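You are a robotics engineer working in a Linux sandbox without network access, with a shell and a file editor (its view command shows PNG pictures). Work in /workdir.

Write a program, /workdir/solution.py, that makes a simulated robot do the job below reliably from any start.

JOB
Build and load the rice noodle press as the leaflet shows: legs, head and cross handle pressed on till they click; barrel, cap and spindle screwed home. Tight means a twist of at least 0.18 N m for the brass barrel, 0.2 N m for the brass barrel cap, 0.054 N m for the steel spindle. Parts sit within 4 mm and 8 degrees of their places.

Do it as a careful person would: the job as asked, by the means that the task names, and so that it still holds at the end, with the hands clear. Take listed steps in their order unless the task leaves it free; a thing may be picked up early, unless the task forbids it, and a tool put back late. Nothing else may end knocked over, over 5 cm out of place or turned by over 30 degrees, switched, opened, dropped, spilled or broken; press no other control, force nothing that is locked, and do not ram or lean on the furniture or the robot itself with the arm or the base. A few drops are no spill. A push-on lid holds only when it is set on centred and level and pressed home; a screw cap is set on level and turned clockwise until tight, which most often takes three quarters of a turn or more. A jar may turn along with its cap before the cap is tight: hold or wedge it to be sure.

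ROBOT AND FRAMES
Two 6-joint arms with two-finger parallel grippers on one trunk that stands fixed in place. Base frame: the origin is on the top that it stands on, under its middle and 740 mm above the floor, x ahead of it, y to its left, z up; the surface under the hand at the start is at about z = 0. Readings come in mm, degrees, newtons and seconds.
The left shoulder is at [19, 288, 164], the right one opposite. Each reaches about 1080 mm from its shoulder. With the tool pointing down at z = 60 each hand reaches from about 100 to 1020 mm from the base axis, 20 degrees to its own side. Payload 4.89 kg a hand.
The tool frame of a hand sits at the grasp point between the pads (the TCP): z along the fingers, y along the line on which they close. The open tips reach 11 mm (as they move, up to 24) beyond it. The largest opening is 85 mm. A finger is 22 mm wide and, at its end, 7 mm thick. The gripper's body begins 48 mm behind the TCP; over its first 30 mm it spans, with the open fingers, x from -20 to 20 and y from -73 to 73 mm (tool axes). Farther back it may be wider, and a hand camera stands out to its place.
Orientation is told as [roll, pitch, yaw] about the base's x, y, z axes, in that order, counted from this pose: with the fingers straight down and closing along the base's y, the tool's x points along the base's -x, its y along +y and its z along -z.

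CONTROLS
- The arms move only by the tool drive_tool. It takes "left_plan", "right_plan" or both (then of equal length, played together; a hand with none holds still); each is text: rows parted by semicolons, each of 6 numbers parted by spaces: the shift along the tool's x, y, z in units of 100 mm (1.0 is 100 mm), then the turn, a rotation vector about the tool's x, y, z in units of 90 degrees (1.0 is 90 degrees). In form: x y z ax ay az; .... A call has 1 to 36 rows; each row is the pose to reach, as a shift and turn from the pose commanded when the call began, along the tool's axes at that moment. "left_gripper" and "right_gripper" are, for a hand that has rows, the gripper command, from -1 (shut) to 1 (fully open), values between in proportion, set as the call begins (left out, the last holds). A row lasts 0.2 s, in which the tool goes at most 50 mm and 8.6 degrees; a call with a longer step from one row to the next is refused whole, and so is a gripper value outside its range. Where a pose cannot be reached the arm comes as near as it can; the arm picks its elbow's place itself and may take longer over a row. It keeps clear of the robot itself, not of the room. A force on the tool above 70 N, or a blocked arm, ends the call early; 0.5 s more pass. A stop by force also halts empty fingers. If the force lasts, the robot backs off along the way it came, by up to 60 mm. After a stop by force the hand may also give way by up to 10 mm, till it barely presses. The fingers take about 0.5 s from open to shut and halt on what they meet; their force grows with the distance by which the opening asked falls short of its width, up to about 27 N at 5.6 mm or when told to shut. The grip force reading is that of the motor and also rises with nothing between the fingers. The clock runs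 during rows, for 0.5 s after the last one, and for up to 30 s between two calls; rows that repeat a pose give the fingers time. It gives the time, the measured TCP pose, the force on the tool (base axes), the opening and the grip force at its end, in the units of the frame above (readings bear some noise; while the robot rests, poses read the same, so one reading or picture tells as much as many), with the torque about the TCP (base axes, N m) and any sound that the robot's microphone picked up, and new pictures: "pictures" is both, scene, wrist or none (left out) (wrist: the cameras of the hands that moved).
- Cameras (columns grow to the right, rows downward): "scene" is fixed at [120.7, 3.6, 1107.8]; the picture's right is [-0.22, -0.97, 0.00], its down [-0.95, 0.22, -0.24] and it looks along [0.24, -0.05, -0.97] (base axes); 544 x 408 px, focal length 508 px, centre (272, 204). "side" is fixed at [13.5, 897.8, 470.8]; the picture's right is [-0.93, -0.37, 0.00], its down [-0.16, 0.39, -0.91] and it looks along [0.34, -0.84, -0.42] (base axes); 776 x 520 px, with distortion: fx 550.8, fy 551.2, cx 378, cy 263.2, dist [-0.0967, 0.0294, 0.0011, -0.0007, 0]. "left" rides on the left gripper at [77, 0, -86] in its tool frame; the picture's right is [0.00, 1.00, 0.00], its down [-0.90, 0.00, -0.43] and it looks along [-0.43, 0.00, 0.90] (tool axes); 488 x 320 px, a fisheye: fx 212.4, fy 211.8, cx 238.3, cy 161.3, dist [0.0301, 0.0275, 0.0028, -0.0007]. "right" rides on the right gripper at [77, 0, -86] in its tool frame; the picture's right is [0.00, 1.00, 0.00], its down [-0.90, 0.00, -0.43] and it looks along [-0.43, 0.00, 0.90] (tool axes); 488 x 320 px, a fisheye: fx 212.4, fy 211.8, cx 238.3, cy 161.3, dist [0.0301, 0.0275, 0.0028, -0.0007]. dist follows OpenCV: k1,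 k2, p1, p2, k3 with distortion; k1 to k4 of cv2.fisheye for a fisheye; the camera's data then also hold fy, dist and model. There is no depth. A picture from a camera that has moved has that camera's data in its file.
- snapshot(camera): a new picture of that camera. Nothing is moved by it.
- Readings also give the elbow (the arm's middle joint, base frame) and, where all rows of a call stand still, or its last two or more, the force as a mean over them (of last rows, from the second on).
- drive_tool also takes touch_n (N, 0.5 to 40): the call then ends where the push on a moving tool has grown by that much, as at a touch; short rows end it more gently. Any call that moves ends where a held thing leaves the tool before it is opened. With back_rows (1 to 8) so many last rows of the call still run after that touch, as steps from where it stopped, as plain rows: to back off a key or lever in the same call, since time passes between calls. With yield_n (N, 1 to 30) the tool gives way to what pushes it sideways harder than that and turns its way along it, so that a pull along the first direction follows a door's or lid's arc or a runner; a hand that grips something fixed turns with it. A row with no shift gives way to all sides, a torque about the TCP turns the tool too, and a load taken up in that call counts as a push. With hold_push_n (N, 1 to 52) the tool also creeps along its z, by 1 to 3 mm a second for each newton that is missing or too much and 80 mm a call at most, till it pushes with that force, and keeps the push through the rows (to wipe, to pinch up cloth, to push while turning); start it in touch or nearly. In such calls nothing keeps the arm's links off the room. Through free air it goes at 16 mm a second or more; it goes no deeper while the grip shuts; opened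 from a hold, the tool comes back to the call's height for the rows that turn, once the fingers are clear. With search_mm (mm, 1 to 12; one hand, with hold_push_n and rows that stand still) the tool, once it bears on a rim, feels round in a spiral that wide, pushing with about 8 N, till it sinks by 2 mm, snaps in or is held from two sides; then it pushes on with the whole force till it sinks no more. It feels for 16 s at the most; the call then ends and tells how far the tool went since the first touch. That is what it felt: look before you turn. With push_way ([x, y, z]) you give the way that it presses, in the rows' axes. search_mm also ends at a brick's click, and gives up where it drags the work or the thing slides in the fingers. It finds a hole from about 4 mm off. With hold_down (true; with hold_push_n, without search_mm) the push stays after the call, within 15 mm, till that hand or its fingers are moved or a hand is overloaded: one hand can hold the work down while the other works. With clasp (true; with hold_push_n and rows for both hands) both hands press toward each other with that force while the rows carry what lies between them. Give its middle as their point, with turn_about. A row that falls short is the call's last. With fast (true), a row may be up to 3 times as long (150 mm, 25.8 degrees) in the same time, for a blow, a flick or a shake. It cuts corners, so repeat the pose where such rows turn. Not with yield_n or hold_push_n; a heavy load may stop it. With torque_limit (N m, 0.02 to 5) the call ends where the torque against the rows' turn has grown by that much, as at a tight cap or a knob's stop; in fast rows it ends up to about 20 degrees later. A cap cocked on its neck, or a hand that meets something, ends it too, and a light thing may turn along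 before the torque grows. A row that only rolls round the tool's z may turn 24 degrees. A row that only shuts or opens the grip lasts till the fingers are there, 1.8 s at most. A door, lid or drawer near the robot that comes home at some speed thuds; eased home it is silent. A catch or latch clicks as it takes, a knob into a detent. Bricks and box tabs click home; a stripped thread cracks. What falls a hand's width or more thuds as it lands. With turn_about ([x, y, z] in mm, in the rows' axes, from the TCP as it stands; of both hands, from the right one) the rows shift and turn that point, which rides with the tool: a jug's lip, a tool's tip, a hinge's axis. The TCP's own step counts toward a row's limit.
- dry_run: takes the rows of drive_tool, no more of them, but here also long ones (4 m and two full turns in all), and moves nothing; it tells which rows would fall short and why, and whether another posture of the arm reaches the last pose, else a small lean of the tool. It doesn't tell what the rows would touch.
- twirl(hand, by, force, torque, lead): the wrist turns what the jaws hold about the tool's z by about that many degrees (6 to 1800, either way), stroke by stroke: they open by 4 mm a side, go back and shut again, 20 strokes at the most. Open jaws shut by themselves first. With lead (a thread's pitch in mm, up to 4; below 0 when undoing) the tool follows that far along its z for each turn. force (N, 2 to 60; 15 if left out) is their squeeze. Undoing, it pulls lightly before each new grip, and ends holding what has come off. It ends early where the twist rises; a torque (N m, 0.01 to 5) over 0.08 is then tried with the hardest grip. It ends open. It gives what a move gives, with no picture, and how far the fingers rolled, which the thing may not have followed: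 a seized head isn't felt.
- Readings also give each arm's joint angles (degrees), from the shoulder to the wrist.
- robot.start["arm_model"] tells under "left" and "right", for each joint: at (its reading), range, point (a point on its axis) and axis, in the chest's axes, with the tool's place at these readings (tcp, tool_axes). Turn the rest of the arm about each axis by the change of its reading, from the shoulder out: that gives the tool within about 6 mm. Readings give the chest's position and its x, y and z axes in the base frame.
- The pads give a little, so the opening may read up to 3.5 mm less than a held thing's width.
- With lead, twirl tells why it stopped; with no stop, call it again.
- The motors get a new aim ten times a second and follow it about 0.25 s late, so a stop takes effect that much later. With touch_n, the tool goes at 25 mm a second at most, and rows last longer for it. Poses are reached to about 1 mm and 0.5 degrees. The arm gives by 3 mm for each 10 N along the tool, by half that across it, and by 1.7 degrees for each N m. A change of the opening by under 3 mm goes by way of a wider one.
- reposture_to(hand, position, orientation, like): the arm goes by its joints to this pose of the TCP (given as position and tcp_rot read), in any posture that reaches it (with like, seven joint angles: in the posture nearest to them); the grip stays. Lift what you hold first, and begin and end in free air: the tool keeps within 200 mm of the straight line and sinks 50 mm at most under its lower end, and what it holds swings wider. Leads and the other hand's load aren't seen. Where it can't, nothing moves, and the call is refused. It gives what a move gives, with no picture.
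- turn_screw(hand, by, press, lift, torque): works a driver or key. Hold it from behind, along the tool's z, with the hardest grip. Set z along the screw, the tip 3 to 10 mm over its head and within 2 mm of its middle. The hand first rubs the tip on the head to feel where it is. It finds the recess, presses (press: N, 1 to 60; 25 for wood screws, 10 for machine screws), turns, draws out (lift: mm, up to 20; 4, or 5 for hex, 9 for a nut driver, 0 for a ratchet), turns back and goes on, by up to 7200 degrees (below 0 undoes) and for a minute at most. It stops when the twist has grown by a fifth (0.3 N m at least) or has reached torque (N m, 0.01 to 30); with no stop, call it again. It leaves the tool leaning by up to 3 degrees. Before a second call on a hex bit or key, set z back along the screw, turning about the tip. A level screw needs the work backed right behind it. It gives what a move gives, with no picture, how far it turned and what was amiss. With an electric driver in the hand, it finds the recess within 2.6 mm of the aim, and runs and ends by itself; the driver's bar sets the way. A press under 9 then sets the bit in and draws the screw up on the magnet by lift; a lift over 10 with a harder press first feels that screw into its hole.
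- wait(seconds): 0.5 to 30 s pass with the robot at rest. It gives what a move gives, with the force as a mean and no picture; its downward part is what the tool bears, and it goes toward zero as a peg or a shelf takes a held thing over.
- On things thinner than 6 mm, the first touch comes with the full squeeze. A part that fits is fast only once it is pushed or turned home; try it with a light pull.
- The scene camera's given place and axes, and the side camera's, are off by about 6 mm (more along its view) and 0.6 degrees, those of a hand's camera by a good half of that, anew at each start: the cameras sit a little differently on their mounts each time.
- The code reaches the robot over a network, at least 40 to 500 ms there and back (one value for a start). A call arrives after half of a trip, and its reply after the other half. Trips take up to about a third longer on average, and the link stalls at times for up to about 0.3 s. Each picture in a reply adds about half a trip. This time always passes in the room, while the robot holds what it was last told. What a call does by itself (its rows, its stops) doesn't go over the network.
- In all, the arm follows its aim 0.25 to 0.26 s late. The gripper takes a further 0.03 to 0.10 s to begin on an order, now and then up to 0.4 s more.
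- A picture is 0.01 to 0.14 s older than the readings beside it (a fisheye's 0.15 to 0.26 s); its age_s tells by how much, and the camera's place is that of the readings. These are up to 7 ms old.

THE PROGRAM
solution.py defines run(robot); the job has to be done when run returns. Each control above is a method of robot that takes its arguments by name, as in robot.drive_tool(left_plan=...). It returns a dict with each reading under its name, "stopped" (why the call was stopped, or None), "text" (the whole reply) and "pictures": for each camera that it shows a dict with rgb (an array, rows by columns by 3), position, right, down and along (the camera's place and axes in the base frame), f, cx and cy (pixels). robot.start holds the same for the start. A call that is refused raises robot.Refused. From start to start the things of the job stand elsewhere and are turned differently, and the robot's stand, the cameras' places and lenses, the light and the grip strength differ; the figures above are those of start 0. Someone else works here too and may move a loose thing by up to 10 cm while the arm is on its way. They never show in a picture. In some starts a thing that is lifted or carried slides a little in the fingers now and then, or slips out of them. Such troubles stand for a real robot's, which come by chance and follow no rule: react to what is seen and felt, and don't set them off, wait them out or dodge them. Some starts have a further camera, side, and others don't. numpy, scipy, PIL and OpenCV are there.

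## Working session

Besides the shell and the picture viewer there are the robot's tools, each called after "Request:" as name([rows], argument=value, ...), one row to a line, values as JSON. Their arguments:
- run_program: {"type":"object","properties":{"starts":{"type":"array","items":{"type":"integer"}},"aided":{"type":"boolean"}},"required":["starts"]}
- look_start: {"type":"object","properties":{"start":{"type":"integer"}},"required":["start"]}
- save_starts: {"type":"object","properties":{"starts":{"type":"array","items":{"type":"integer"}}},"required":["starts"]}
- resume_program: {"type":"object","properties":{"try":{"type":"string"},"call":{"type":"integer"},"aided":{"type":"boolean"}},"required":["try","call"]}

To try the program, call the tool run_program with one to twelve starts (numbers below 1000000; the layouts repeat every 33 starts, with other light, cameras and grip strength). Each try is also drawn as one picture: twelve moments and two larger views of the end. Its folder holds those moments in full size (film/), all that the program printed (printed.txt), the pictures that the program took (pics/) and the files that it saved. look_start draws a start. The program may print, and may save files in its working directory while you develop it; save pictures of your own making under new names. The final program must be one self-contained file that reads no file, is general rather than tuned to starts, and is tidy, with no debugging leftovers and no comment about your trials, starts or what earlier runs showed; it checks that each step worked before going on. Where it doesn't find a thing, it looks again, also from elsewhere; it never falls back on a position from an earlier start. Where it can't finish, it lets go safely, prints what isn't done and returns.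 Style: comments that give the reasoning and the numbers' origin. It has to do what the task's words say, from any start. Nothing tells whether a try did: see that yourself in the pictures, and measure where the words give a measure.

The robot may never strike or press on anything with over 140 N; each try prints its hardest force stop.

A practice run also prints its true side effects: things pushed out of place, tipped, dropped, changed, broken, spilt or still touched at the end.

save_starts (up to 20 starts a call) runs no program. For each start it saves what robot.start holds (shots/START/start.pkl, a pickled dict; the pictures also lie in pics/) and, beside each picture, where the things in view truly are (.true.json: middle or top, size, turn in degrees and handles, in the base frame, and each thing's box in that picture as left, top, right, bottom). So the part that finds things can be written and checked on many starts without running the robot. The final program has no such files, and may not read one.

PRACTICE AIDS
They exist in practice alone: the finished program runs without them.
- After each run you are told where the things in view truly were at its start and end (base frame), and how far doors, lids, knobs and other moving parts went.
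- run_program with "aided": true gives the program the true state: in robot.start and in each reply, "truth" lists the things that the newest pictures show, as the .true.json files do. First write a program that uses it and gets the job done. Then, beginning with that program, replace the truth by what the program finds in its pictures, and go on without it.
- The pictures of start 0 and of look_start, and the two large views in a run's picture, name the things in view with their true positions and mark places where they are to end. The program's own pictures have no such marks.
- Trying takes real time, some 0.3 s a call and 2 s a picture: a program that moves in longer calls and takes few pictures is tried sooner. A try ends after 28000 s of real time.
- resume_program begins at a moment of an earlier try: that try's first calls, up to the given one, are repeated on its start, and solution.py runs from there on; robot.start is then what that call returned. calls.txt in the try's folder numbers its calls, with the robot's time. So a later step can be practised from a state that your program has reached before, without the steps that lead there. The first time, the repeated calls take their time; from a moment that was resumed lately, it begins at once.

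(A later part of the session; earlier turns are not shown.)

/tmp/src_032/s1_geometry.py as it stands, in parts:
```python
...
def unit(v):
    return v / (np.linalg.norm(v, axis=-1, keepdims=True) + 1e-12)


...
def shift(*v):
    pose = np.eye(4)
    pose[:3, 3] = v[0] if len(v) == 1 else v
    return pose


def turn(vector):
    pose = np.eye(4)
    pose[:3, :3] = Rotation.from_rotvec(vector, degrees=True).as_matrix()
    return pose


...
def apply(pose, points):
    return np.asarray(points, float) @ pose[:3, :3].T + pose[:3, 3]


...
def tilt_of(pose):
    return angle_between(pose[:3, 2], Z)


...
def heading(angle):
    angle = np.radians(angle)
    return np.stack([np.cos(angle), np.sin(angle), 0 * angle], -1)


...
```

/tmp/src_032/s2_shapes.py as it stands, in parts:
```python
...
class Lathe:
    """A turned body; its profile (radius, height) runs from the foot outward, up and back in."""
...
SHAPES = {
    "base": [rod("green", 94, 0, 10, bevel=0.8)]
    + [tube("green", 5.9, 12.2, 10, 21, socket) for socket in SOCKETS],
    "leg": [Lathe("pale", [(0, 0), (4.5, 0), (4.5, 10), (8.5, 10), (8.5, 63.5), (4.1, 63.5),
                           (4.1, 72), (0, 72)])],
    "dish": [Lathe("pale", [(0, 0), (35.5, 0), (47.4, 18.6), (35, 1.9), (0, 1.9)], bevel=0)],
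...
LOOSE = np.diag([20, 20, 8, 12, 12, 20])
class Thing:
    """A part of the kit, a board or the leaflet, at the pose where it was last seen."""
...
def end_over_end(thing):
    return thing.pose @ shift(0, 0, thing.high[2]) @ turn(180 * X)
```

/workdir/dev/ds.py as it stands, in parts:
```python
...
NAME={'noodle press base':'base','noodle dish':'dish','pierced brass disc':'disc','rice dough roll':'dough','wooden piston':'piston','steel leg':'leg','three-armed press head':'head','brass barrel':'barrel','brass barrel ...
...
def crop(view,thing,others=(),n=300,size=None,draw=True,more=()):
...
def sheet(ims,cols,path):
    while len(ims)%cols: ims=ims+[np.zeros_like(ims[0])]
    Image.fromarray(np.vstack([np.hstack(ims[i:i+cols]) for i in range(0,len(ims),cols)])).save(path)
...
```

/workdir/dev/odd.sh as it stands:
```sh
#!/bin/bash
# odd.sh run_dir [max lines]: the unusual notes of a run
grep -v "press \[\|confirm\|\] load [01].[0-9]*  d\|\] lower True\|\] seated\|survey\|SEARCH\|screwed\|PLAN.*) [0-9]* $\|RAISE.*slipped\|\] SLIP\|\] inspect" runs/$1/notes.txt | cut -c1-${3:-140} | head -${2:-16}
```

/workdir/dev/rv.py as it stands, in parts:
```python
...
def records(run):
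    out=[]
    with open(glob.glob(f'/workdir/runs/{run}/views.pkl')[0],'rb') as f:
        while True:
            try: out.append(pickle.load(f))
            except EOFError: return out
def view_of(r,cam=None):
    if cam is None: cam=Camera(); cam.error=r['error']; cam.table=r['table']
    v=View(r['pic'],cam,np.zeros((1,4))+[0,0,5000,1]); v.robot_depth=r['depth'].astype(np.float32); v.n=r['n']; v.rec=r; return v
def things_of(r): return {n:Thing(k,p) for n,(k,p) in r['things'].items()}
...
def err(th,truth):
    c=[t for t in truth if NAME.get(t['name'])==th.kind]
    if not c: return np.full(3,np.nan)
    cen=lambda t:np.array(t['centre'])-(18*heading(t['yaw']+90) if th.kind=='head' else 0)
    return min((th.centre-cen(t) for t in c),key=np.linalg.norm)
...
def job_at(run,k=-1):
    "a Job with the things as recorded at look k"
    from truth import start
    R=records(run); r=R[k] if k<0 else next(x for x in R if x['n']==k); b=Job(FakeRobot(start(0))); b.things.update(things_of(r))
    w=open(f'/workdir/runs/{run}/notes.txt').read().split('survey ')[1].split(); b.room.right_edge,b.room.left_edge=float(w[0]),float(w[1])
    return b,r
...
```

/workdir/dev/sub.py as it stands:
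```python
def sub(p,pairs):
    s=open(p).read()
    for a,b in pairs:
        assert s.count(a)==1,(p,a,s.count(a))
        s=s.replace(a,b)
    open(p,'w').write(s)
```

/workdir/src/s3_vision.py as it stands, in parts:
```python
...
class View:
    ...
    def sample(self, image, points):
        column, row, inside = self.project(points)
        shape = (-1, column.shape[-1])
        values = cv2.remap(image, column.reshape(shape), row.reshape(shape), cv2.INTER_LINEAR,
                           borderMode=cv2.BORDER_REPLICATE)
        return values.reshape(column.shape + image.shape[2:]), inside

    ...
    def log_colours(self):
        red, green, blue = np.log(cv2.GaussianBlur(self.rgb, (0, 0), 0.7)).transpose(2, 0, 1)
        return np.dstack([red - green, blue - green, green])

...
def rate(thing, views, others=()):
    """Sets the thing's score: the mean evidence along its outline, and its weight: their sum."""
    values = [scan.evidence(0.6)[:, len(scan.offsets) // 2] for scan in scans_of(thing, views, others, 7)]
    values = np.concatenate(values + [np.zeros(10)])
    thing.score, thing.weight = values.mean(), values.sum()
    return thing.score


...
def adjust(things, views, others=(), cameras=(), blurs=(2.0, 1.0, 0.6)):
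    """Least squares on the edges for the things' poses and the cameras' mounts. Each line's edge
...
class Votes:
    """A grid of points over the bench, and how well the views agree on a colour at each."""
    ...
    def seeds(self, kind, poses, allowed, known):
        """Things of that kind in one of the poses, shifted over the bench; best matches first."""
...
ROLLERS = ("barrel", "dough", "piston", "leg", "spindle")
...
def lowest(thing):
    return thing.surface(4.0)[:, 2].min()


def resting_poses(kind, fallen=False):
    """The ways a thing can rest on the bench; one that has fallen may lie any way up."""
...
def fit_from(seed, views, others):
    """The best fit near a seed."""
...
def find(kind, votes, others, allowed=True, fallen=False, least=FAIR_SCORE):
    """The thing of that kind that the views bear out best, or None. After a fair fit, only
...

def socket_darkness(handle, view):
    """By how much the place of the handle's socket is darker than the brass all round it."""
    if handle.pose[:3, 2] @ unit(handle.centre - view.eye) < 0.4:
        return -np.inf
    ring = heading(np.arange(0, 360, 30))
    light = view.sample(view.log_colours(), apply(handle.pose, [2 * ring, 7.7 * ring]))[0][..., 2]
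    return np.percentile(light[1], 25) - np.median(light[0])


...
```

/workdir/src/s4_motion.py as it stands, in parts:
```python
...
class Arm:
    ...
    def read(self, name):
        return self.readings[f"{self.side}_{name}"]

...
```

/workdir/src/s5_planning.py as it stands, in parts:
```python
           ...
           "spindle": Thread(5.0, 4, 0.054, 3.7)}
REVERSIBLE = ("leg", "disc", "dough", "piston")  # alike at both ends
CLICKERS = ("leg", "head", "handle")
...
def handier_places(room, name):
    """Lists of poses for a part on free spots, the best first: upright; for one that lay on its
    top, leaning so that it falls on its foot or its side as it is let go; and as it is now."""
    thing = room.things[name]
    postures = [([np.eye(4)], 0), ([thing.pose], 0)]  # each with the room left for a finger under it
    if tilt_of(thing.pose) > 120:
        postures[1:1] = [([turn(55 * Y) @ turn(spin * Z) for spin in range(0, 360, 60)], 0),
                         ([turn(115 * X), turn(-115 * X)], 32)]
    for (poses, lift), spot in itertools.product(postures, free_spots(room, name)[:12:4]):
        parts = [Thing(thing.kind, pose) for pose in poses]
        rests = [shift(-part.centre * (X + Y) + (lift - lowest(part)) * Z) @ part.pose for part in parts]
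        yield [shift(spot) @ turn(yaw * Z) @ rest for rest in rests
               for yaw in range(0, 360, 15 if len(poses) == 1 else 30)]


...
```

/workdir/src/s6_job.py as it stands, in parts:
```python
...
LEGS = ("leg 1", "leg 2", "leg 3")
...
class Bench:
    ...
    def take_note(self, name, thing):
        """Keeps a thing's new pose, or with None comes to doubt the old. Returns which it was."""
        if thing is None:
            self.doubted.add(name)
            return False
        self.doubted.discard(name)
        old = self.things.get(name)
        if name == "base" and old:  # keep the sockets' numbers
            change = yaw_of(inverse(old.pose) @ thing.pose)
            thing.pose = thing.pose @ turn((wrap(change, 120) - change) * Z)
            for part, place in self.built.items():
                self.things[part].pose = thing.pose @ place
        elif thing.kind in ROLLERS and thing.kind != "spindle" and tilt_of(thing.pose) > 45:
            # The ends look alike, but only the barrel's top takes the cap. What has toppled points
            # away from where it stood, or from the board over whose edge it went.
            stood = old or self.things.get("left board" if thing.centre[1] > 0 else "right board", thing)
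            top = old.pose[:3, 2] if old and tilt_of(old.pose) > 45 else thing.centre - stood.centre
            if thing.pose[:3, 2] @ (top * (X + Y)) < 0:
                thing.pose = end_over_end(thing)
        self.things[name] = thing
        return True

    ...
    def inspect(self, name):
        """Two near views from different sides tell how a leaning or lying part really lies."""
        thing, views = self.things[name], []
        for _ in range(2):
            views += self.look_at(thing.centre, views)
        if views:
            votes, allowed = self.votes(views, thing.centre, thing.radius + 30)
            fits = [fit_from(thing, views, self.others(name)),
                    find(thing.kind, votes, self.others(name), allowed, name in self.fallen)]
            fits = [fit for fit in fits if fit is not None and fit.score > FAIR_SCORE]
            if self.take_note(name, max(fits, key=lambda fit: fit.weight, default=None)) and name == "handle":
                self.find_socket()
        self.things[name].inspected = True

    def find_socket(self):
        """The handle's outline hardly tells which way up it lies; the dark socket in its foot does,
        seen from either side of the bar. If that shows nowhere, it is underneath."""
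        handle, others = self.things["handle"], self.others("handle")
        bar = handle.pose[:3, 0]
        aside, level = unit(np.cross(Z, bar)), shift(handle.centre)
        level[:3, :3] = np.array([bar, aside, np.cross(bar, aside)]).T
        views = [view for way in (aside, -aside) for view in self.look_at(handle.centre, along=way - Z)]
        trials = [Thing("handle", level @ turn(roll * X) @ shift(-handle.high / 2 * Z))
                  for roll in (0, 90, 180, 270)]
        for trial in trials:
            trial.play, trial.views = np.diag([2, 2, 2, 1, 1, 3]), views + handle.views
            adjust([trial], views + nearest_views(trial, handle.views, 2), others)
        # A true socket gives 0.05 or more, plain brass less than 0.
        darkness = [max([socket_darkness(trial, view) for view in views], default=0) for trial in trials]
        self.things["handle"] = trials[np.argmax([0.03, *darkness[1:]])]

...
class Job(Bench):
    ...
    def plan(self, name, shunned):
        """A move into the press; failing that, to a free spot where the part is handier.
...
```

```bash
cd /workdir; sed -n '/DROPPED leg 3/,/ASIDE head/p' runs/033_start26/notes.txt | cut -c1-150 | grep -v "confirm" | head -50; grep -n "DROPPED leg" -A12 runs/03[0-3]*/notes.txt | grep "found leg\|\] seated leg" | cut -c1-150
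```

```text
[81|184] DROPPED leg 3 [382.7  90.6 120.1] base [328.4  28.2  10. ]
[81|184] RAISE the leg 3 has slipped out of the fingers
[81|184] SLIP [('leg 3', array([382.8,  90.6, 144.5]))]
[92|209] NOT SEATED leg 3 err[-29.3 -39.4  21. ] tilt 0/106 calls 9 clicked 2
[92|209] SEARCH leg 3
[96|216] found leg 3 [412.9 130.2  13.8] 0.86 tilt 76 err[ 0.9  0.2 -1.2] tilt 76/106
[100|224] inspect leg 3 0.87 tilt 74 err[ 1.1  0.5 -0.4] tilt 74/106
[100|224] PLAN leg 3 left ((42, 6), 270, 45, 0) 82 
[111|252] load 0.76  d [2.8 0.  3.5] [0.  5.3 0. ] err[-1.2  0.8 -0.8] tilt 5/180
[116|262] lower True calls 1 xyz [-1.5  1.1 -1.1] clicked 2
[119|266] seated leg 3 err[ 0.2 -0.6 -0.2] tilt 0/175 calls 1 clicked 2
[123|277] press [401.  28.  82.] 4.5  -> 2
[127|287] press [294.  91.  82.] 4.5 - -> 1
[131|296] press [292. -33.  83.] 4.5  -> 1
[135|306] press [401.  28.  82.] 7  -> 1
[139|316] press [294.  91.  82.] 7 + -> 2
[143|326] press [292. -33.  83.] 7  -> 2
[143|326] PLAN dish left ((15.5, 4), 135, 0, 180) 20 
[149|338] GRIP FAILED 0.0 [-0.2  0.1  0.2]
[151|342] SEARCH dish
[155|349] found dish [318.9 243.8  21. ] 1.23 tilt 0 err[ 0.9 -0.2  0. ] tilt 0/0
[155|349] PLAN dish right ((15.5, 4), 210, 0, 180) 41 
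[165|382] !! ['heard: thud']
[166|383] DROPPED dish [339.1  49.1  83.4] base [328.6  28.2   9.9]
[166|383] RAISE the dish has slipped out of the fingers
[166|383] SLIP [('dish', array([364.4,   2.3, 111. ]))]
[179|420] NOT SEATED dish err[-18.9 -37.9  -7.7] tilt 5/5 calls 11 clicked 2
[179|420] SEARCH dish
[183|426] found dish [358.9  88.1  37.8] 0.74 tilt 175 err[ 0.9  1.1 17.8] tilt 175/5
[187|436] inspect dish 0.87 tilt 174 err[ 0.8  1.2 18.7] tilt 174/5
[187|436] SHOVE dish
[192|488] SEARCH dish
[196|494] found dish [390.9 105.6  14.7] 1.28 tilt 10 err[-0.1 -0.4 -1.3] tilt 10/11
[200|504] inspect dish 1.23 tilt 11 err[ 0.3 -0.1 -0.7] tilt 11/11
[200|504] PLAN dish left ((14, 5), 135, 0, 180) 13 
[210|529] load 0.74  d [ 0.1  0.4 -0.3] [-0.7  0.6  0.4] err[ 1.8  0.1 -1. ] tilt 0/2
[216|539] lower True calls 1 xyz [-0.3 -0.1  0.8] clicked 2
[221|546] seated dish err[ 1.1  0.4 -0.3] tilt 0/0 calls 3 clicked 2
[225|556] press [400.  28.  82.] 4.5  -> 2
[229|565] press [293.  92.  82.] 4.5  -> 2
[233|575] press [291. -33.  83.] 4.5  -> 2
[237|584] press [400.  28.  82.] 7  -> 2
[241|594] press [293.  92.  82.] 7  -> 2
[245|604] press [291. -33.  83.] 7  -> 2
[245|604] PLAN head left ((17, 6), 300, 15, 0) 35 
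[255|624] load 0.54  d [-0.8  0.3 -0.2] [-0.2  0.   0.3] err[ 0.3 -1.1 -0.1] tilt 1/1
[262|638] lower False calls 2 xyz [ 0.5 -1.1  4.8] clicked 0
[265|641] load 0.52  d [-0.6 -0.4 -0.2] [ 0.2 -2.  -0.3] err[ 0.2 -0.3  1. ] tilt 2/3
[269|660] lower False calls 2 xyz [ 1.7 -0.3  3.4] clicked 1
[272|664] load 0.58  d [-0.8 -0.2 -0.5] [ 0.9 -1.5 -2.6] err[ 0.1 -1.2  0.3] tilt 2/3
runs/033_start11/notes.txt-24-[99|217] found leg 2 [ 274.9 -124.2   18.4] 1.12 tilt 92 err[-0.1 -0.2 -0.6] tilt 92/90
runs/033_start11/notes.txt-31-[121|274] seated leg 2 err[ 1.1 -0.3 -0.3] tilt 0/0 calls 1 clicked 2
runs/033_start11/notes.txt-39-[138|310] found leg 3 [395.5 -50.1  11.2] 1.19 tilt 81 err[ 0.5 -0.1 -0.8] tilt 81/81
runs/033_start11/notes.txt-46-[162|366] seated leg 3 err[ 0.9  0.2 -1.1] tilt 0/0 calls 1 clicked 3
runs/033_start19/notes.txt-9-[50|134] found leg 1 [372.  289.4  48. ] 0.77 tilt 0 err[ 0.   0.4 -2. ] tilt 0/0
runs/033_start19/notes.txt-16-[73|181] seated leg 1 err[-0.4 -0.5 -0.4] tilt 0/0 calls 1 clicked 1
runs/033_start23/notes.txt-9-[51|132] found leg 1 [429.6 194.3  48. ] 0.85 tilt 0 err[ 0.6 -0.7 -0. ] tilt 0/0
runs/033_start23/notes.txt-16-[74|178] seated leg 1 err[ 0.5 -0.1 -1.1] tilt 0/0 calls 1 clicked 1
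runs/033_start25/notes.txt-10-[51|121] found leg 1 [379.7 175.8  47.9] 0.76 tilt 0 err[ 0.7 -0.2 -0.1] tilt 0/0
runs/033_start25/notes.txt-17-[72|160] seated leg 1 err[-0.2 -0.2 -0.5] tilt 0/0 calls 1 clicked 1
runs/033_start26/notes.txt-22-[96|216] found leg 3 [412.9 130.2  13.8] 0.86 tilt 76 err[ 0.9  0.2 -1.2] tilt 76/106
runs/033_start26/notes.txt-29-[119|266] seated leg 3 err[ 0.2 -0.6 -0.2] tilt 0/175 calls 1 clicked 2
runs/033_start29/notes.txt-9-[50|144] found leg 1 [441.8 122.9  48. ] 0.74 tilt 0 err[-0.2  0.9 -2. ] tilt 0/0
runs/033_start29/notes.txt-16-[72|196] seated leg 1 err[ 0.6 -0.1 -0.4] tilt 0/0 calls 1 clicked 1
runs/033_start6/notes.txt-10-[54|121] found leg 1 [400.1 115.8   7.9] 0.89 tilt 90 err[-0.9  0.8 -0.1] tilt 90/90
runs/033_start6/notes.txt-14-[66|178] found leg 1 [428.8 122.3   7.3] 0.89 tilt 92 err[-0.2  1.3 -0.7] tilt 92/90
```

View /workdir/runs/033_start26/film.png

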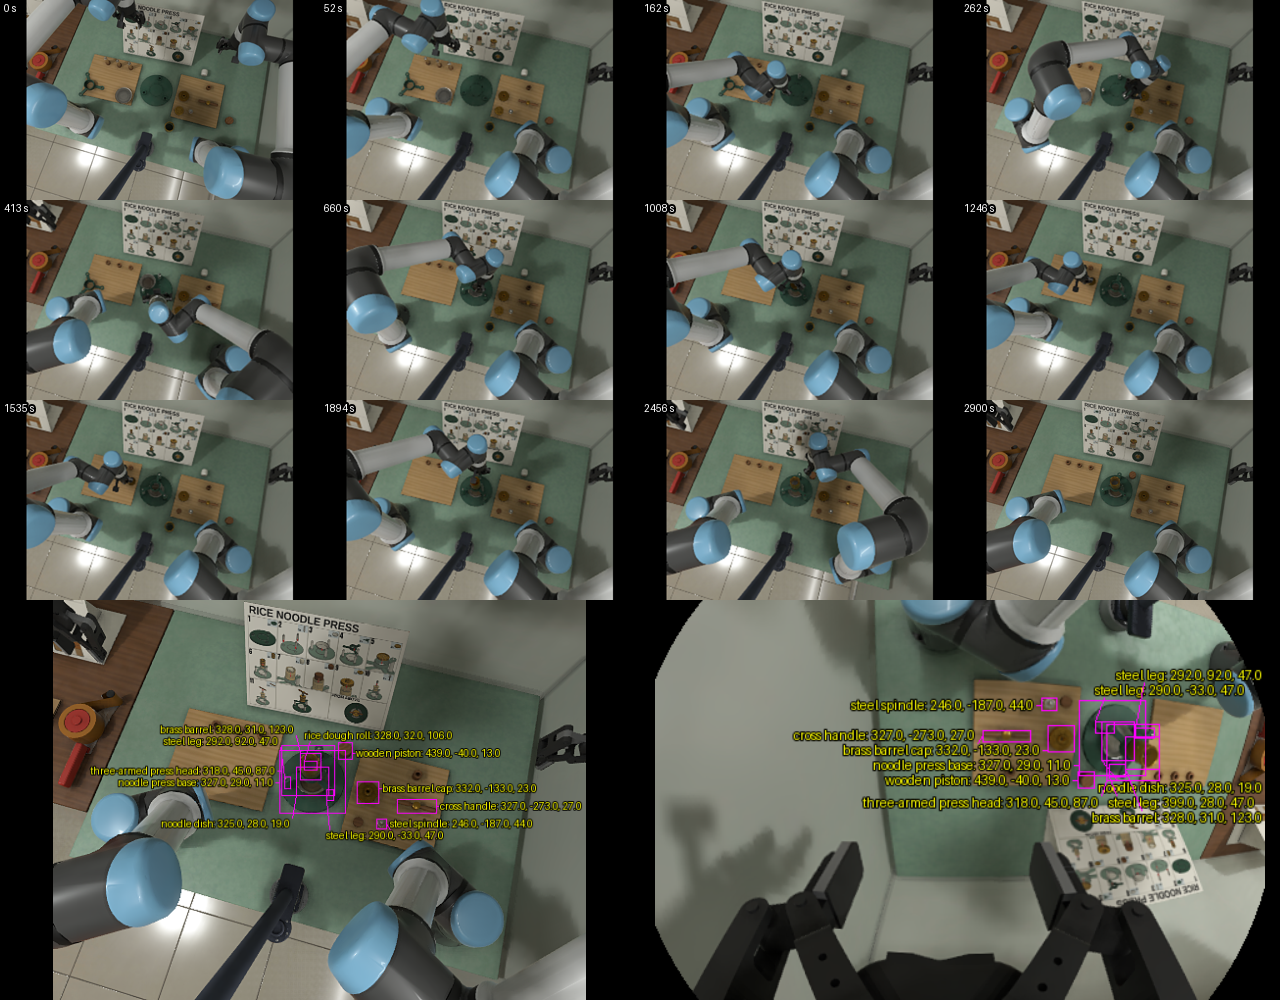

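```bash
cd /workdir; sed -n 100,150p src/s2_shapes.py; cat > /tmp/t.py <<'E'
exec(open('/workdir/dev/rv.py').read())
ims=[]
for run,ns,name in (('033_start26',(96,98,100,111),'leg 3'),('033_start11',(99,101,103,105,116),'leg 2'),('033_start6',(54,56,58,66,68,70),'leg 1')):
    R=records(run)
    for r in R:
        if min(ns)-1<=r['n']<=max(ns)+1:
            v=view_of(r); h=things_of(r)[name]
            tr=[t for t in r['truth'] if t['name']=='steel leg']
            t=min(tr,key=lambda t:np.linalg.norm(np.array(t['centre'])-h.centre)) if tr else None
            if t is None or np.linalg.norm(np.array(t['centre'])-h.centre)>8: continue
            print(run,r['n'],t['tilt'],tilt_of(h.pose))
            ims.append(crop(v,h,draw=False,n=260,size=100))
sheet(ims[:15],5,'/tmp/a.png')
E
python3 /tmp/t.py; grep -h "left the tool" -B0 runs/0[12]*/notes.txt runs/03[0-2]*/notes.txt | wc -l
```

```text
    return Lathe(colour, [(inner, low), (outer, low), (outer, high), (inner, high)], pose, bevel)


# The kit's parts, measured in hand-camera pictures and with the fingers. Each has its origin in
# the middle of its foot and z upward as it stands in the finished press.
LEG_CIRCLE = 72.0
SPOKES = [turn(angle * Z) for angle in (0, 120, 240)]
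SOCKETS = [spoke @ shift(LEG_CIRCLE, 0, 0) for spoke in SPOKES]
HOLDERS = [shift(90, y, 0) for y in (-90, -20, 50)]
DISC_POST, HANDLE_POST = shift(-90, 90, 0), shift(-5, -55, 0) @ turn(90 * Z)
LEAFLET_SLOPE = 63.0
SHAPES = {
    "base": [rod("green", 94, 0, 10, bevel=0.8)]
    + [tube("green", 5.9, 12.2, 10, 21, socket) for socket in SOCKETS],
    "leg": [Lathe("pale", [(0, 0), (4.5, 0), (4.5, 10), (8.5, 10), (8.5, 63.5), (4.1, 63.5),
                           (4.1, 72), (0, 72)])],
    "dish": [Lathe("pale", [(0, 0), (35.5, 0), (47.4, 18.6), (35, 1.9), (0, 1.9)], bevel=0)],
    "head": [Lathe("green", [(20.3, 0), (30, 0), (30, 23), (26.4, 23), (26.4, 7), (20.3, 7)], bevel=1)]
    + [tube("green", 4.9, 11.7, 3, 9, socket) for socket in SOCKETS]
    + [Block("green", (29, -7.7, 3.5), (63, 7.7, 8.7), spoke) for spoke in SPOKES],
    "disc": [rod("brass", 25.1, 0, 6, bevel=0.8)],
    "barrel": [tube("brass", 21.9, 25.1, 0, 68)],
    "dough": [rod("pale", 18.2, 0, 34, bevel=4.5)],
    "piston": [rod("brown", 20.3, 0, 26, bevel=1.3)],
    "cap": [Lathe("brass", [(26, 0), (30, 0), (30, 13), (11, 13), (11, 22), (5.3, 22), (5.3, 9),
                            (26, 9)], bevel=0.8)],
    "spindle": [Lathe("pale", [(0, 0), (4.3, 0), (4.3, 39.7), (11.4, 39.7), (11.4, 54.3), (4.1, 54.3),
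                               (4.1, 64), (0, 64)])],
    "handle": [Lathe("brass", [(4.5, 0), (10.9, 0), (10.9, 15.6), (0, 15.6), (0, 10), (4.5, 10)], bevel=1.5)]
    + [Lathe("brown", [(0, 10), (4.5, 10), (4.5, 17), (6.6, 22), (6.6, 55), (0, 55)],
             shift(0, 0, 9) @ turn(way * Y), 2) for way in (-90, 90)],
    "left board": [Block("board", (-130.2, -150.2, 1.5), (130.2, 150.2, 12), bevel=1.5)]
    + [tube("brown", 5, 12.3, 12, 24, holder) for holder in HOLDERS],
    "right board": [Block("board", (-130.2, -130.2, 1.5), (130.2, 130.2, 12), bevel=1.5),
                    rod("brown", 15, 12, 20, DISC_POST), rod("brown", 4, 12, 19, HANDLE_POST),
                    tube("brown", 5, 12, 12, 34, shift(85, -40, 0))],
    "leaflet": [Block("pale", (0, -210, -2), (297, 210, 0), turn(-LEAFLET_SLOPE * Y), 0)],
}


FIXTURES = ("base", "left board", "right board", "leaflet")
FLAT = np.diag([20, 20, 0.3, 0.3, 0.3, 20])  # the play of a thing that stands on a known level
LOOSE = np.diag([20, 20, 8, 12, 12, 20])


class Thing:
    """A part of the kit, a board or the leaflet, at the pose where it was last seen."""

    def __init__(self, kind, pose):
        self.kind, self.pose, self.solids = kind, pose, SHAPES[kind]
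        corners = np.vstack([apply(s.pose, list(itertools.product(*zip(s.low, s.high))))
033_start26 98 106 76.12126434795628
033_start26 100 106 76.12126434795628
033_start26 102 106 73.65498798180398
033_start26 111 180 0.565683138968842
033_start11 101 90 92.07898099301816
033_start11 103 90 92.07898099301816
033_start11 106 90 90.86231122605359
033_start11 114 0 0.4516497897831947
033_start6 56 90 89.69827273659084
033_start6 58 90 89.69827273659084
033_start6 68 90 92.17917456057376
033_start6 70 90 92.17917456057376
43
```

View /tmp/a.png

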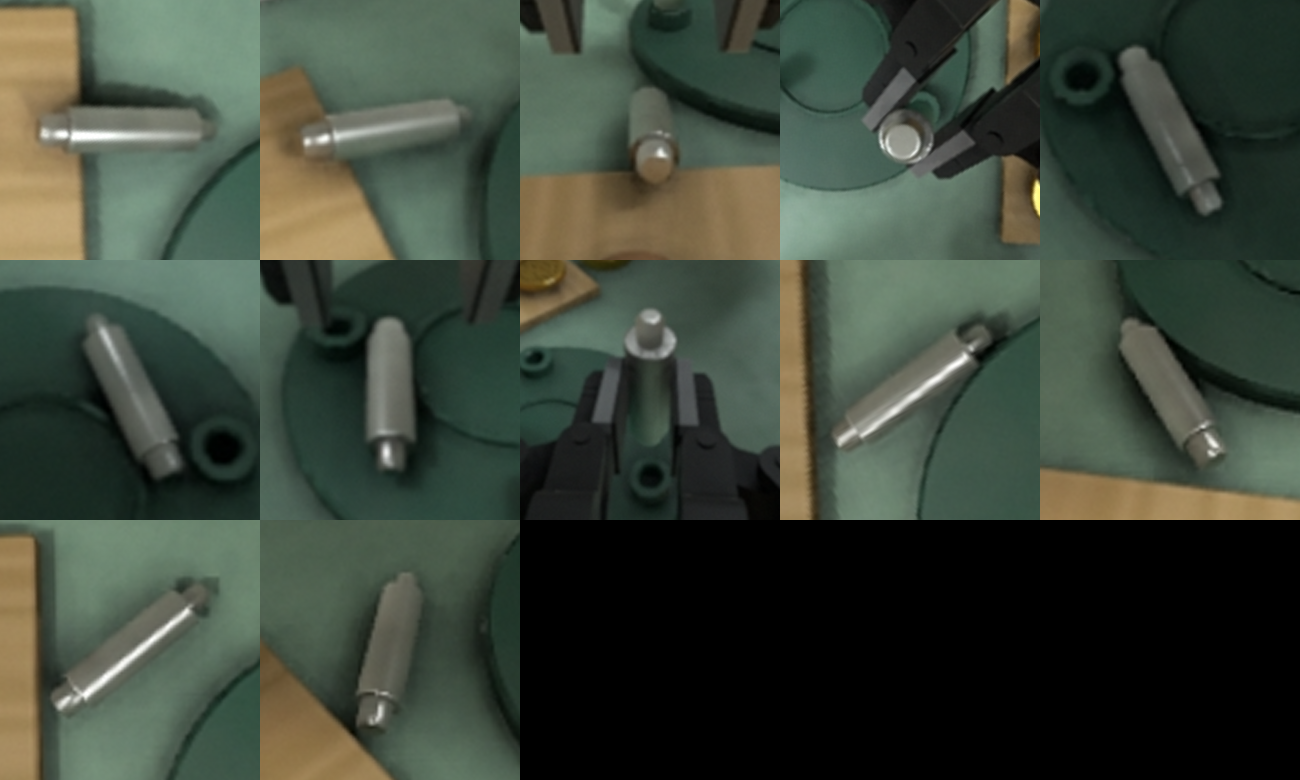

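```bash
cd /workdir; cat > /tmp/t.py <<'E'
exec(open('/workdir/dev/rv.py').read())
sets=[]
for run,ns,name in (('033_start26',(98,100),'leg 3'),('033_start26',(94,96),'leg 3'),('033_start11',(101,103),'leg 2'),('033_start11',(97,99),'leg 2'),('033_start11',(140,142),'leg 3'),('033_start6',(56,58),'leg 1'),('033_start6',(68,70),'leg 1'),('033_start6',(52,54),'leg 1')):
    R=records(run); rs=[r for r in R if r['n'] in ns]
    nxt=[r for r in R if r['n']>max(ns)][0]
    th=things_of(nxt); sets.append((run,ns,[view_of(r) for r in rs],th[name].pose,[t for n,t in th.items() if n!=name]))
for rf,lf,rt,lt in ((4.5,10,4.1,8.5),(5.2,10,4.1,8.5),(5.5,10,4.1,8.5),(5.8,10,4.1,8.5),(5.5,11,4.1,8.5),(5.5,10,4.1,7.5),(5.5,10,4.4,8.5),(5.5,10,3.8,8.5),(5.5,11,4.1,7.5),(5.5,10,4.1,9.5)):
    SHAPES['leg']=[Lathe("pale", [(0, 0), (rf, 0), (rf, lf), (8.5, lf), (8.5, 72-lt), (rt, 72-lt),(rt, 72), (0, 72)])]
    out=[];tot=0
    for run,ns,views,pose,others in sets:
        w=[]
        for p in (pose,end_over_end(Thing('leg',pose))):
            t=Thing('leg',p); t.play=LOOSE; adjust([t],views,others); rate(t,views,others); w.append(t.weight)
        out.append('%3.0f/%3.0f'%tuple(w)); tot+=max(w)
    print(rf,lf,rt,lt,' '.join(out),round(tot))
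E
python3 /tmp/t.py; grep -n "def end_over_end" -A5 src/*.py
```

```text
4.5 10 4.1 8.5 183/186 162/145 216/215 186/188 208/202 200/191 206/198 147/146 1514
5.2 10 4.1 8.5 172/200 161/150 227/209 195/186 222/199 207/187 222/192 135/157 1591
5.5 10 4.1 8.5 164/202 159/149 233/201 198/183 226/195 207/181 226/188 131/159 1611
5.8 10 4.1 8.5 158/202 158/150 238/191 206/176 226/190 207/180 228/184 123/160 1624
5.5 11 4.1 8.5 161/203 154/149 230/202 200/174 229/191 201/171 216/177 128/158 1591
5.5 10 4.1 7.5 166/186 158/143 213/189 180/171 213/181 188/168 207/175 119/146 1491
5.5 10 4.4 8.5 168/202 157/150 237/208 202/187 227/194 209/183 229/191 134/160 1622
5.5 10 3.8 8.5 167/202 159/149 227/198 196/180 221/191 205/177 226/188 131/160 1596
5.5 11 4.1 7.5 161/198 157/139 216/188 187/166 220/187 187/162 207/181 115/147 1519
5.5 10 4.1 9.5 158/203 158/157 243/211 211/186 231/197 216/191 230/195 135/169 1662
src/s2_shapes.py:220:def end_over_end(thing):
src/s2_shapes.py-221-    return thing.pose @ shift(0, 0, thing.high[2]) @ turn(180 * X)
```

```bash
cd /workdir; cat > /tmp/e.py <<'E'
exec(open('/workdir/dev/sub.py').read())
sub('src/s2_shapes.py',[('''    "leg": [Lathe("pale", [(0, 0), (4.5, 0), (4.5, 10), (8.5, 10), (8.5, 63.5), (4.1, 63.5),
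                           (4.1, 72), (0, 72)])],''','''    "leg": [Lathe("pale", [(0, 0), (5.7, 0), (5.7, 10), (8.5, 10), (8.5, 62.6), (4.2, 62.6),
                           (4.2, 72), (0, 72)])],''')])
sub('src/s5_planning.py',[('REVERSIBLE = ("leg", "disc", "dough", "piston")','REVERSIBLE = ("disc", "dough", "piston")'),
 ('([turn(115 * X), turn(-115 * X)], 32)]','([turn(90 * X), turn(-90 * X)], 32)]')])
sub('src/s6_job.py',[('''elif thing.kind in ROLLERS and thing.kind != "spindle" and tilt_of(thing.pose) > 45:''','''elif thing.kind in ("barrel", "dough", "piston") and tilt_of(thing.pose) > 45:'''),
('''            fits = [fit_from(thing, views, self.others(name)),
                    find(thing.kind, votes, self.others(name), allowed, name in self.fallen)]
''','''            fits = [fit_from(thing, views, self.others(name)),
                    find(thing.kind, votes, self.others(name), allowed, name in self.fallen)]
            if name in LEGS and tilt_of(thing.pose) > 45:  # only its thicker pin clicks into the base
                fits.append(fit_from(Thing("leg", end_over_end(fits[0])), views, self.others(name)))
'''),
('''        # A true socket gives 0.05 or more, plain brass less than 0.
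        darkness = [max([socket_darkness(trial, view) for view in views], default=0) for trial in trials]
''','''        # A true socket gives 0.05 or more in each view that faces it; plain brass hardly ever does.
        darkness = [min(socket_darkness(trial, views), default=0) for trial in trials]
''')])
sub('src/s3_vision.py',[('''def socket_darkness(handle, view):
    """By how much the place of the handle's socket is darker than the brass all round it."""
    if handle.pose[:3, 2] @ unit(handle.centre - view.eye) < 0.4:
        return -np.inf
    ring = heading(np.arange(0, 360, 30))
    light = view.sample(view.log_colours(), apply(handle.pose, [2 * ring, 7.7 * ring]))[0][..., 2]
    return np.percentile(light[1], 25) - np.median(light[0])
''','''def socket_darkness(handle, views):
    """For each view that faces the handle's socket: by how much its place is darker than the brass
    all round it."""
    ring = heading(np.arange(0, 360, 30))
    for view in views:
        if handle.pose[:3, 2] @ unit(handle.centre - view.eye) > 0.4:
            light = view.sample(view.log_colours(), apply(handle.pose, [2 * ring, 7.7 * ring]))[0][..., 2]
            yield np.percentile(light[1], 25) - np.median(light[0])
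''')])
E
python3 /tmp/e.py; cat > /tmp/t.py <<'E'
exec(open('/workdir/dev/rv.py').read())
for run,k,name in (('033_start21',721,'handle'),('033_start21',747,'handle')):
    b,r=job_at(run,k); t0=time.time()
    t=b.things[name]
    if tilt_of(t.pose)<90: t.pose=end_over_end(t)
    p,inp=b.plan(name,[]); print(run,p.arm.side,p.grasp,p.cost,inp,tilt_of(p.place),p.place[:3,3],time.time()-t0)
for run,k,name in (('033_start26',102,'leg 3'),('033_start11',106,'leg 2'),('033_start6',70,'leg 1')):
  for flip in (0,1):
    b,r=job_at(run,k); t0=time.time()
    t=b.things[name]
    if flip: t.pose=end_over_end(t)
    p,inp=b.plan(name,[]); print(run,flip,p and (p.arm.side,p.grasp,p.cost,inp,tilt_of(p.place),p.place[:3,3]),time.time()-t0)
E
python3 /tmp/t.py
```

```text
033_start21 right Grasp(hold=(-30, 4), azimuth=0, tilt=90, flip=0) 88.72341306105595 False 175.10121045537184 [ 360.  -200.7   28.5] 35.88792276382446
033_start21 right Grasp(hold=(-30, 4), azimuth=0, tilt=90, flip=0) 81.50106640463406 False 179.16744512949555 [ 359.9 -199.9   28. ] 35.82102108001709
033_start26 0 ('left', Grasp(hold=(42, 6), azimuth=270, tilt=45, flip=0), 81.70706569553263, True, 0.24068443099226866, array([291.8, -33.7,  10.8])) 3.3953628540039062
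033_start26 1 ('left', Grasp(hold=(42, 6), azimuth=270, tilt=-90, flip=0), 114.6728068862007, False, 106.34501201819602, array([429.8, 217.5,  37.7])) 33.17346000671387
033_start11 0 ('right', Grasp(hold=(42, 3), azimuth=270, tilt=75, flip=0), 123.00238930591583, True, 0.28308942627237005, array([285. , -84.3,  10.8])) 4.2955322265625
033_start11 1 ('left', Grasp(hold=(42, 3), azimuth=90, tilt=75, flip=0), 121.12653809300609, True, 0.28308942627237005, array([285. , -84.3,  10.8])) 5.533675193786621
033_start6 0 ('left', Grasp(hold=(42, 3), azimuth=90, tilt=75, flip=0), 123.12350772022235, True, 0.14056367775116266, array([418.9,  22.4,  10.5])) 3.755038022994995
033_start6 1 ('left', Grasp(hold=(42, 3), azimuth=270, tilt=75, flip=0), 114.4801847285727, True, 0.14056367775116266, array([418.9,  22.4,  10.5])) 3.1074764728546143
```

```bash
cd /workdir; for s in 32 19; do echo == $s; dev/odd.sh 033_start$s 22 150 | grep -v TORT; done; cat > /tmp/sl.py <<'E'
import glob,re,collections
C=collections.Counter(); runs=0; withslip=0
for f in sorted(glob.glob('/workdir/runs/0*/notes.txt')):
    t=open(f).read()
    if 'TORTURE' in t and 'DROPPED' in t: t=re.sub(r'DROPPED.*\n.*\n.*SLIP.*\n','',t)
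    s=re.findall(r"SLIP \[\('([a-z]+)[ 0-9]*', array\(\[(.*?)\]",t)
    runs+=1; withslip+=bool(s)
    if s: print(f.split('/')[-2],[(a,[int(float(v)) for v in b.split(',')]) for a,b in s][:5])
print(runs,withslip)
E
python3 /tmp/sl.py
```

```text
== 32
[271|587] DROPPED dough [ 279.1 -370.5  112.8] base [313.5  22.4   9.6]
[276|596] found dough [ 253.6 -486.4   18.2] 1.27 tilt 97 err[-0.4 -1.4 -0.8] tilt 97/90
[316|698] DROPPED piston [314.6  23.7 212.1] base [313.5  22.4   9.6]
[327|728] NOT SEATED piston err[   2.6    0.7 -146.9] tilt 0/41 calls 9 clicked 4
[418|959] found piston [424.9 276.   20.5] 0.41 tilt 87 err[ 112.9  253.  -138.5] tilt 87/32
[515|1217] found piston [447.8 279.4  25. ] 0.45 tilt 77 err[ 136.8  257.4 -133. ] tilt 77/25
[638|1524] RAISE the piston is nowhere to be seen
[639|1535] END real 3232 cpu 333 rss 574 vm
== 19
[45|126] DROPPED leg 1 [371.  289.6 134.8] base [264.4  74.7  10.2]
[50|134] found leg 1 [372.  289.4  48. ] 0.77 tilt 0 err[ 0.   0.4 -2. ] tilt 0/0
[145|324] DROPPED head [265.7  74.4 135.2] base [264.4  75.2   9.2]
[156|362] NOT SEATED head err[-19.2 -19.8 -27.4] tilt 0/0 calls 9 clicked 3
[272|705] RAISE the head is nowhere to be seen
[273|739] END real 1853 cpu 244 rss 454 vm
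029_start11 [('leg', [397, -141, 97]), ('piston', [261, -516, 138])]
029_start22 [('leg', [411, 205, 163])]
030_start0 [('leg', [287, 72, 98])]
030_start13 [('barrel', [433, -36, 210]), ('piston', [171, -191, 70])]
030_start14 [('dish', [235, -6, 90])]
030_start18 [('leg', [445, 372, 160])]
030_start22 [('leg', [400, -30, 136])]
032_start18 [('handle', [375, -116, 238])]
032_start22 [('disc', [237, -260, 60]), ('piston', [214, -470, 128])]
033_start11 [('leg', [421, 153, 163])]
033_start23 [('leg', [424, 304, 163]), ('leg', [425, 374, 164]), ('dish', [238, 274, 77])]
033_start26 [('disc', [328, 31, 122])]
63 12
```

```bash
cd /workdir; awk '/^#3(69|7[0-4]) /' runs/033_start23/log.txt | cut -c1-330; grep -h "would meet" runs/0*/notes.txt | cut -c1-160 | sed 's/^\[[0-9|]*\]//' | sort | uniq -c | sort -rn | head -5; grep -l "would meet" runs/0*/notes.txt; sed -n '/^def chain/,/^def solve_arm/p' src/s1_geometry.py
```

```text
#369 t=810.4 r3.9 drive right_plan=10r[0.151 0.587 0.151 0.314 0 -0.314] right_gripper=1.0 | [99.2, -257.9, 125.1] [-0.3, 45.2, 79.8] F[0.3, 0.3, 0.1] T0.06 w85.3 f0.2 
#370 t=None r1.9 snaps camera=right 
#371 t=818.0 r7.8 drive right_plan=19r[3.71 -2.14 -2.16 -0.348 -0.414 0.84] | [290.2, -400.0, 540.3] [0.0, -0.1, 0.3] F[0.1, 0.8, 0.3] T0.0 w85.3 f0.0 
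#372 t=821.8 r4.5 drive left_plan=15r[1.02 -0.208 4.15 -0.0582 0.33 0.217] left_gripper=1.0 | [192.9, 380.3, 135.5] [0.1, 29.3, -19.7] F[-0.2, -0.2, 0.2] T-0.02 w85.3 f0.0 ["left hand out of reach, approached as far as the arm can: row 13 (row 13: the arm would meet the robot's body; short by 12.0 mm and 1.0 degrees)"]
#373 t=822.8 r1.1 drive left_plan=4r[-0.0171 -0.0257 0.111 -0.00054 0.00778 0.0029] left_gripper=1.0 | [193.0, 380.2, 135.6] [0.1, 29.3, -19.7] F[-0.1, -0.3, 0.4] T0.0 w85.3 f0.0 ["left hand out of reach, approached as far as the arm can: row 1 (row 1: the arm would meet the robot's body; short by 6.0 mm and 0.0 degrees)"]
#374 t=823.8 r1.1 drive left_plan=4r[-0.0164 -0.0251 0.112 -0.00054 0.00778 0.0029] left_gripper=1.0 | [193.0, 380.2, 135.6] [0.1, 29.3, -19.7] F[0.4, 0.3, 0.2] T0.0 w85.3 f0.0 ["left hand out of reach, approached as far as the arm can: row 1 (row 1: the arm would meet the robot's body; short by 6.0 mm and 0.0 degrees)"]
      2  !! ["left hand out of reach, approached as far as the arm can: row 13 (row 13: the arm would meet the robot's body; short by 11.0 mm and 1.0 degrees)
      2  !! ["left hand out of reach, approached as far as the arm can: row 1 (row 1: the arm would meet the robot's body; short by 9.0 mm and 1.0 degrees)"]
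      2  !! ["left hand out of reach, approached as far as the arm can: row 1 (row 1: the arm would meet the robot's body; short by 8.0 mm and 1.0 degrees)"]
      2  !! ["left hand out of reach, approached as far as the arm can: row 1 (row 1: the arm would meet the robot's body; short by 6.0 mm and 1.0 degrees)"]
      2  !! ["left hand out of reach, approached as far as the arm can: row 1 (row 1: the arm would meet the robot's body; short by 6.0 mm and 0.0 degrees)"]
runs/033_start23/notes.txt
runs/033_start25/notes.txt
def chain(side, joints):
    """Tool poses and link capsules (start, end, radius) for rows of six joint angles."""
    swing, lift, bend, pitch, yaw, roll = np.radians(np.atleast_2d(joints)).T[:, :, None]
    ahead = np.cos(swing) * X + np.sin(swing) * Y
    aside = np.cos(swing) * Y - np.sin(swing) * X

    def leaning(angle):
        return np.sin(angle) * ahead + np.cos(angle) * Z

    shoulder = SHOULDER + 0 * ahead
    elbow = shoulder + UPPER_ARM * leaning(lift)
    wrist = elbow + FOREARM * leaning(lift + bend)
    link = leaning(lift + bend - pitch + np.pi / 2)
    centre = wrist + OFFSET * aside + WRIST * link
    z = aside * np.cos(yaw) - leaning(lift + bend - pitch) * np.sin(yaw)
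    x = -link * np.cos(roll) - np.cross(z, link) * np.sin(roll)
    flip = MIRROR[side]
    tool = np.zeros((len(z), 4, 4))
    tool[:, :3, 0], tool[:, :3, 2], tool[:, :3, 3] = x * flip, z * flip, (centre + TOOL * z) * flip
    tool[:, :3, 1], tool[:, 3, 3] = np.cross(tool[:, :3, 2], tool[:, :3, 0]), 1
    links = [  # the housings and tubes of this kind of arm, from the foot to the flange
        (shoulder - 150 * Z, shoulder - 140 * Z, FOOT_RADIUS),
        (shoulder - 100 * Z, shoulder + 20 * Z, 60),
        (shoulder + 38 * aside, shoulder + 158 * aside, 60),
        (shoulder + 138 * aside, elbow + 138 * aside, 52),
        (elbow + 5 * aside, elbow + 147 * aside, 60), (elbow + 7 * aside, wrist + 7 * aside, 40),
        (wrist - 13 * aside, wrist + OFFSET * aside, 42),
        (wrist + OFFSET * aside - 10 * link, centre + 10 * link, 42),
        (centre - 20 * z, centre + 130 * z, 42)]
    return tool, [(a * flip, b * flip, radius) for a, b, radius in links]


def solve_arm(side, pose):
```

```bash
cd /workdir; grep -n "class Trouble" -A14 src/s1_geometry.py; cat > /tmp/t.py <<'E'
exec(open('/workdir/dev/rv.py').read())
def postures(kind):
    out=[]
    for p in resting_poses(kind,True):
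        if abs(lowest(Thing(kind,p)))<1: out.append(p)
    return out
ims=[]
for run,lo,hi,name in (('033_start23',316,327,'dough'),('033_start32',316,327,'piston'),('033_start19',145,156,'head')):
    R=[r for r in records(run) if lo<r['n']<=hi]; views=[view_of(r) for r in R]; th=things_of(R[-1]); truth=[t for r in R for t in r['truth']]
    others=[t for n,t in th.items() if n!=name]; base=th['base'].centre
    built=[t for t in others if np.hypot(*(t.centre-base)[:2])<80 and t.kind!='base']
    levels={round(t.pose[2,3]+t.high[2]) for t in built if t.kind not in('leg','disc','dough','piston')}
    t0=time.time()
    votes=Votes(views,(base[0]-100,base[1]-100,12),(base[0]+100,base[1]+100,max(levels)+70),4)
    poses=[shift(0,0,l-d)@p for l in levels for d in (0,12) for p in postures(name)]
    print(run,len(views),levels,len(poses))
    best=None
    for seed in votes.seeds(name,poses,True,others):
        f=fit_from(seed,views,others); print('  ',seed.centre,round(tilt_of(seed.pose)),'->',err(f,truth),round(tilt_of(f.pose)),'%.2f %.0f'%(f.score,f.weight))
        if best is None or f.weight>best.weight: best=f
    print(time.time()-t0,[t['tilt'] for t in truth if NAME.get(t['name'])==name])
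    ims+=[crop(v,best,others,n=240,size=150 if name=='head' else 90) for v in views[:5]]
sheet(ims,5,'/tmp/a.png')
E
python3 /tmp/t.py
```

```text
21:class Trouble(Exception):
22-    """A step has not worked; the text tells how."""
23-
24-
25-class Slipped(Trouble):
26-    """A part has left the fingers."""
27-
28-
29-class Lost(Trouble):
30-    """A thing has been looked for everywhere in vain."""
31-
32-
33-# ---------------------------------------------------------------------------------- geometry
34-
35-def unit(v):
033_start23 5 {153, 27, 95} 78
   [343.2  38.  159.2] 90 -> [ 2.7 -0.2  0.3] 83 0.14 58
   [343.2  38.  159.2] 90 -> [2.1 0.1 0.8] 89 0.45 197
   [343.2  38.  159.2] 90 -> [ 2.7  2.  -4.1] 89 0.30 105
   [343.2  38.  159.2] 90 -> [ 2.9 -0.6  2.5] 90 0.07 31
   [343.2  38.  158. ] 0 -> [ 1.8  0.8 -1. ] 32 0.24 99
   [359.2  58.  113.2] 90 -> [ 10.1  18.3 -48.8] 96 0.08 11
   [359.2  58.  113.2] 90 -> [ 10.9  14.9 -46. ] 87 -0.01 -1
   [363.2  58.  113.2] 90 -> [ 14.3  17.1 -49.3] 83 -0.00 -0
   [311.2  26.  101.2] 90 -> [-27.5  -8.  -67.2] 91 -0.02 -3
   [311.2  26.  100. ] 0 -> [-31.3  -8.8 -65.4] 26 0.04 12
9.61580491065979 [48, 48, 48, 48, 48]
033_start32 5 {153, 28, 95} 78
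   [309.5  22.4 154. ] 0 -> [-0.5 -0.7 -3.5] 32 0.47 186
   [313.5  22.4 161.3] 90 -> [ 1.7 -2.8 -0.1] 93 0.18 73
   [309.5  22.4 161.3] 90 -> [-2.2 -1.8 -5.8] 81 0.29 108
   [313.5  22.4 161.3] 90 -> [ 3.8 -1.3 -2.7] 82 0.26 100
   [309.5  22.4 161.3] 90 -> [-1.   1.4  1. ] 87 0.18 75
   [305.5  -1.6 173.3] 90 -> [ -4.6 -30.6  19.6] 91 0.02 10
   [329.5   6.4 173.3] 90 -> [ 10.5 -19.9   6.6] 96 0.04 19
   [317.5  -1.6 166. ] 0 -> [  6.3 -18.   12.2] 29 0.02 10
   [333.5  14.4 173.3] 90 -> [ 15.6 -14.   15.7] 92 -0.01 -5
   [317.5  46.4 154. ] 0 -> [-0.7 17.  -4.4] 24 -0.01 -5
9.196105718612671 [41, 41, 41, 41, 41]
033_start19 5 {27} 60
   [360.4  95.2  38.5] 0 -> [69.9 -6.3 -3.9] 7 -0.10 -126
   [360.4  95.2  26.5] 180 -> [ 69.8   5.4 -23.1] 171 -0.11 -120
14.304380893707275 [0, 0, 0, 0, 0]
```

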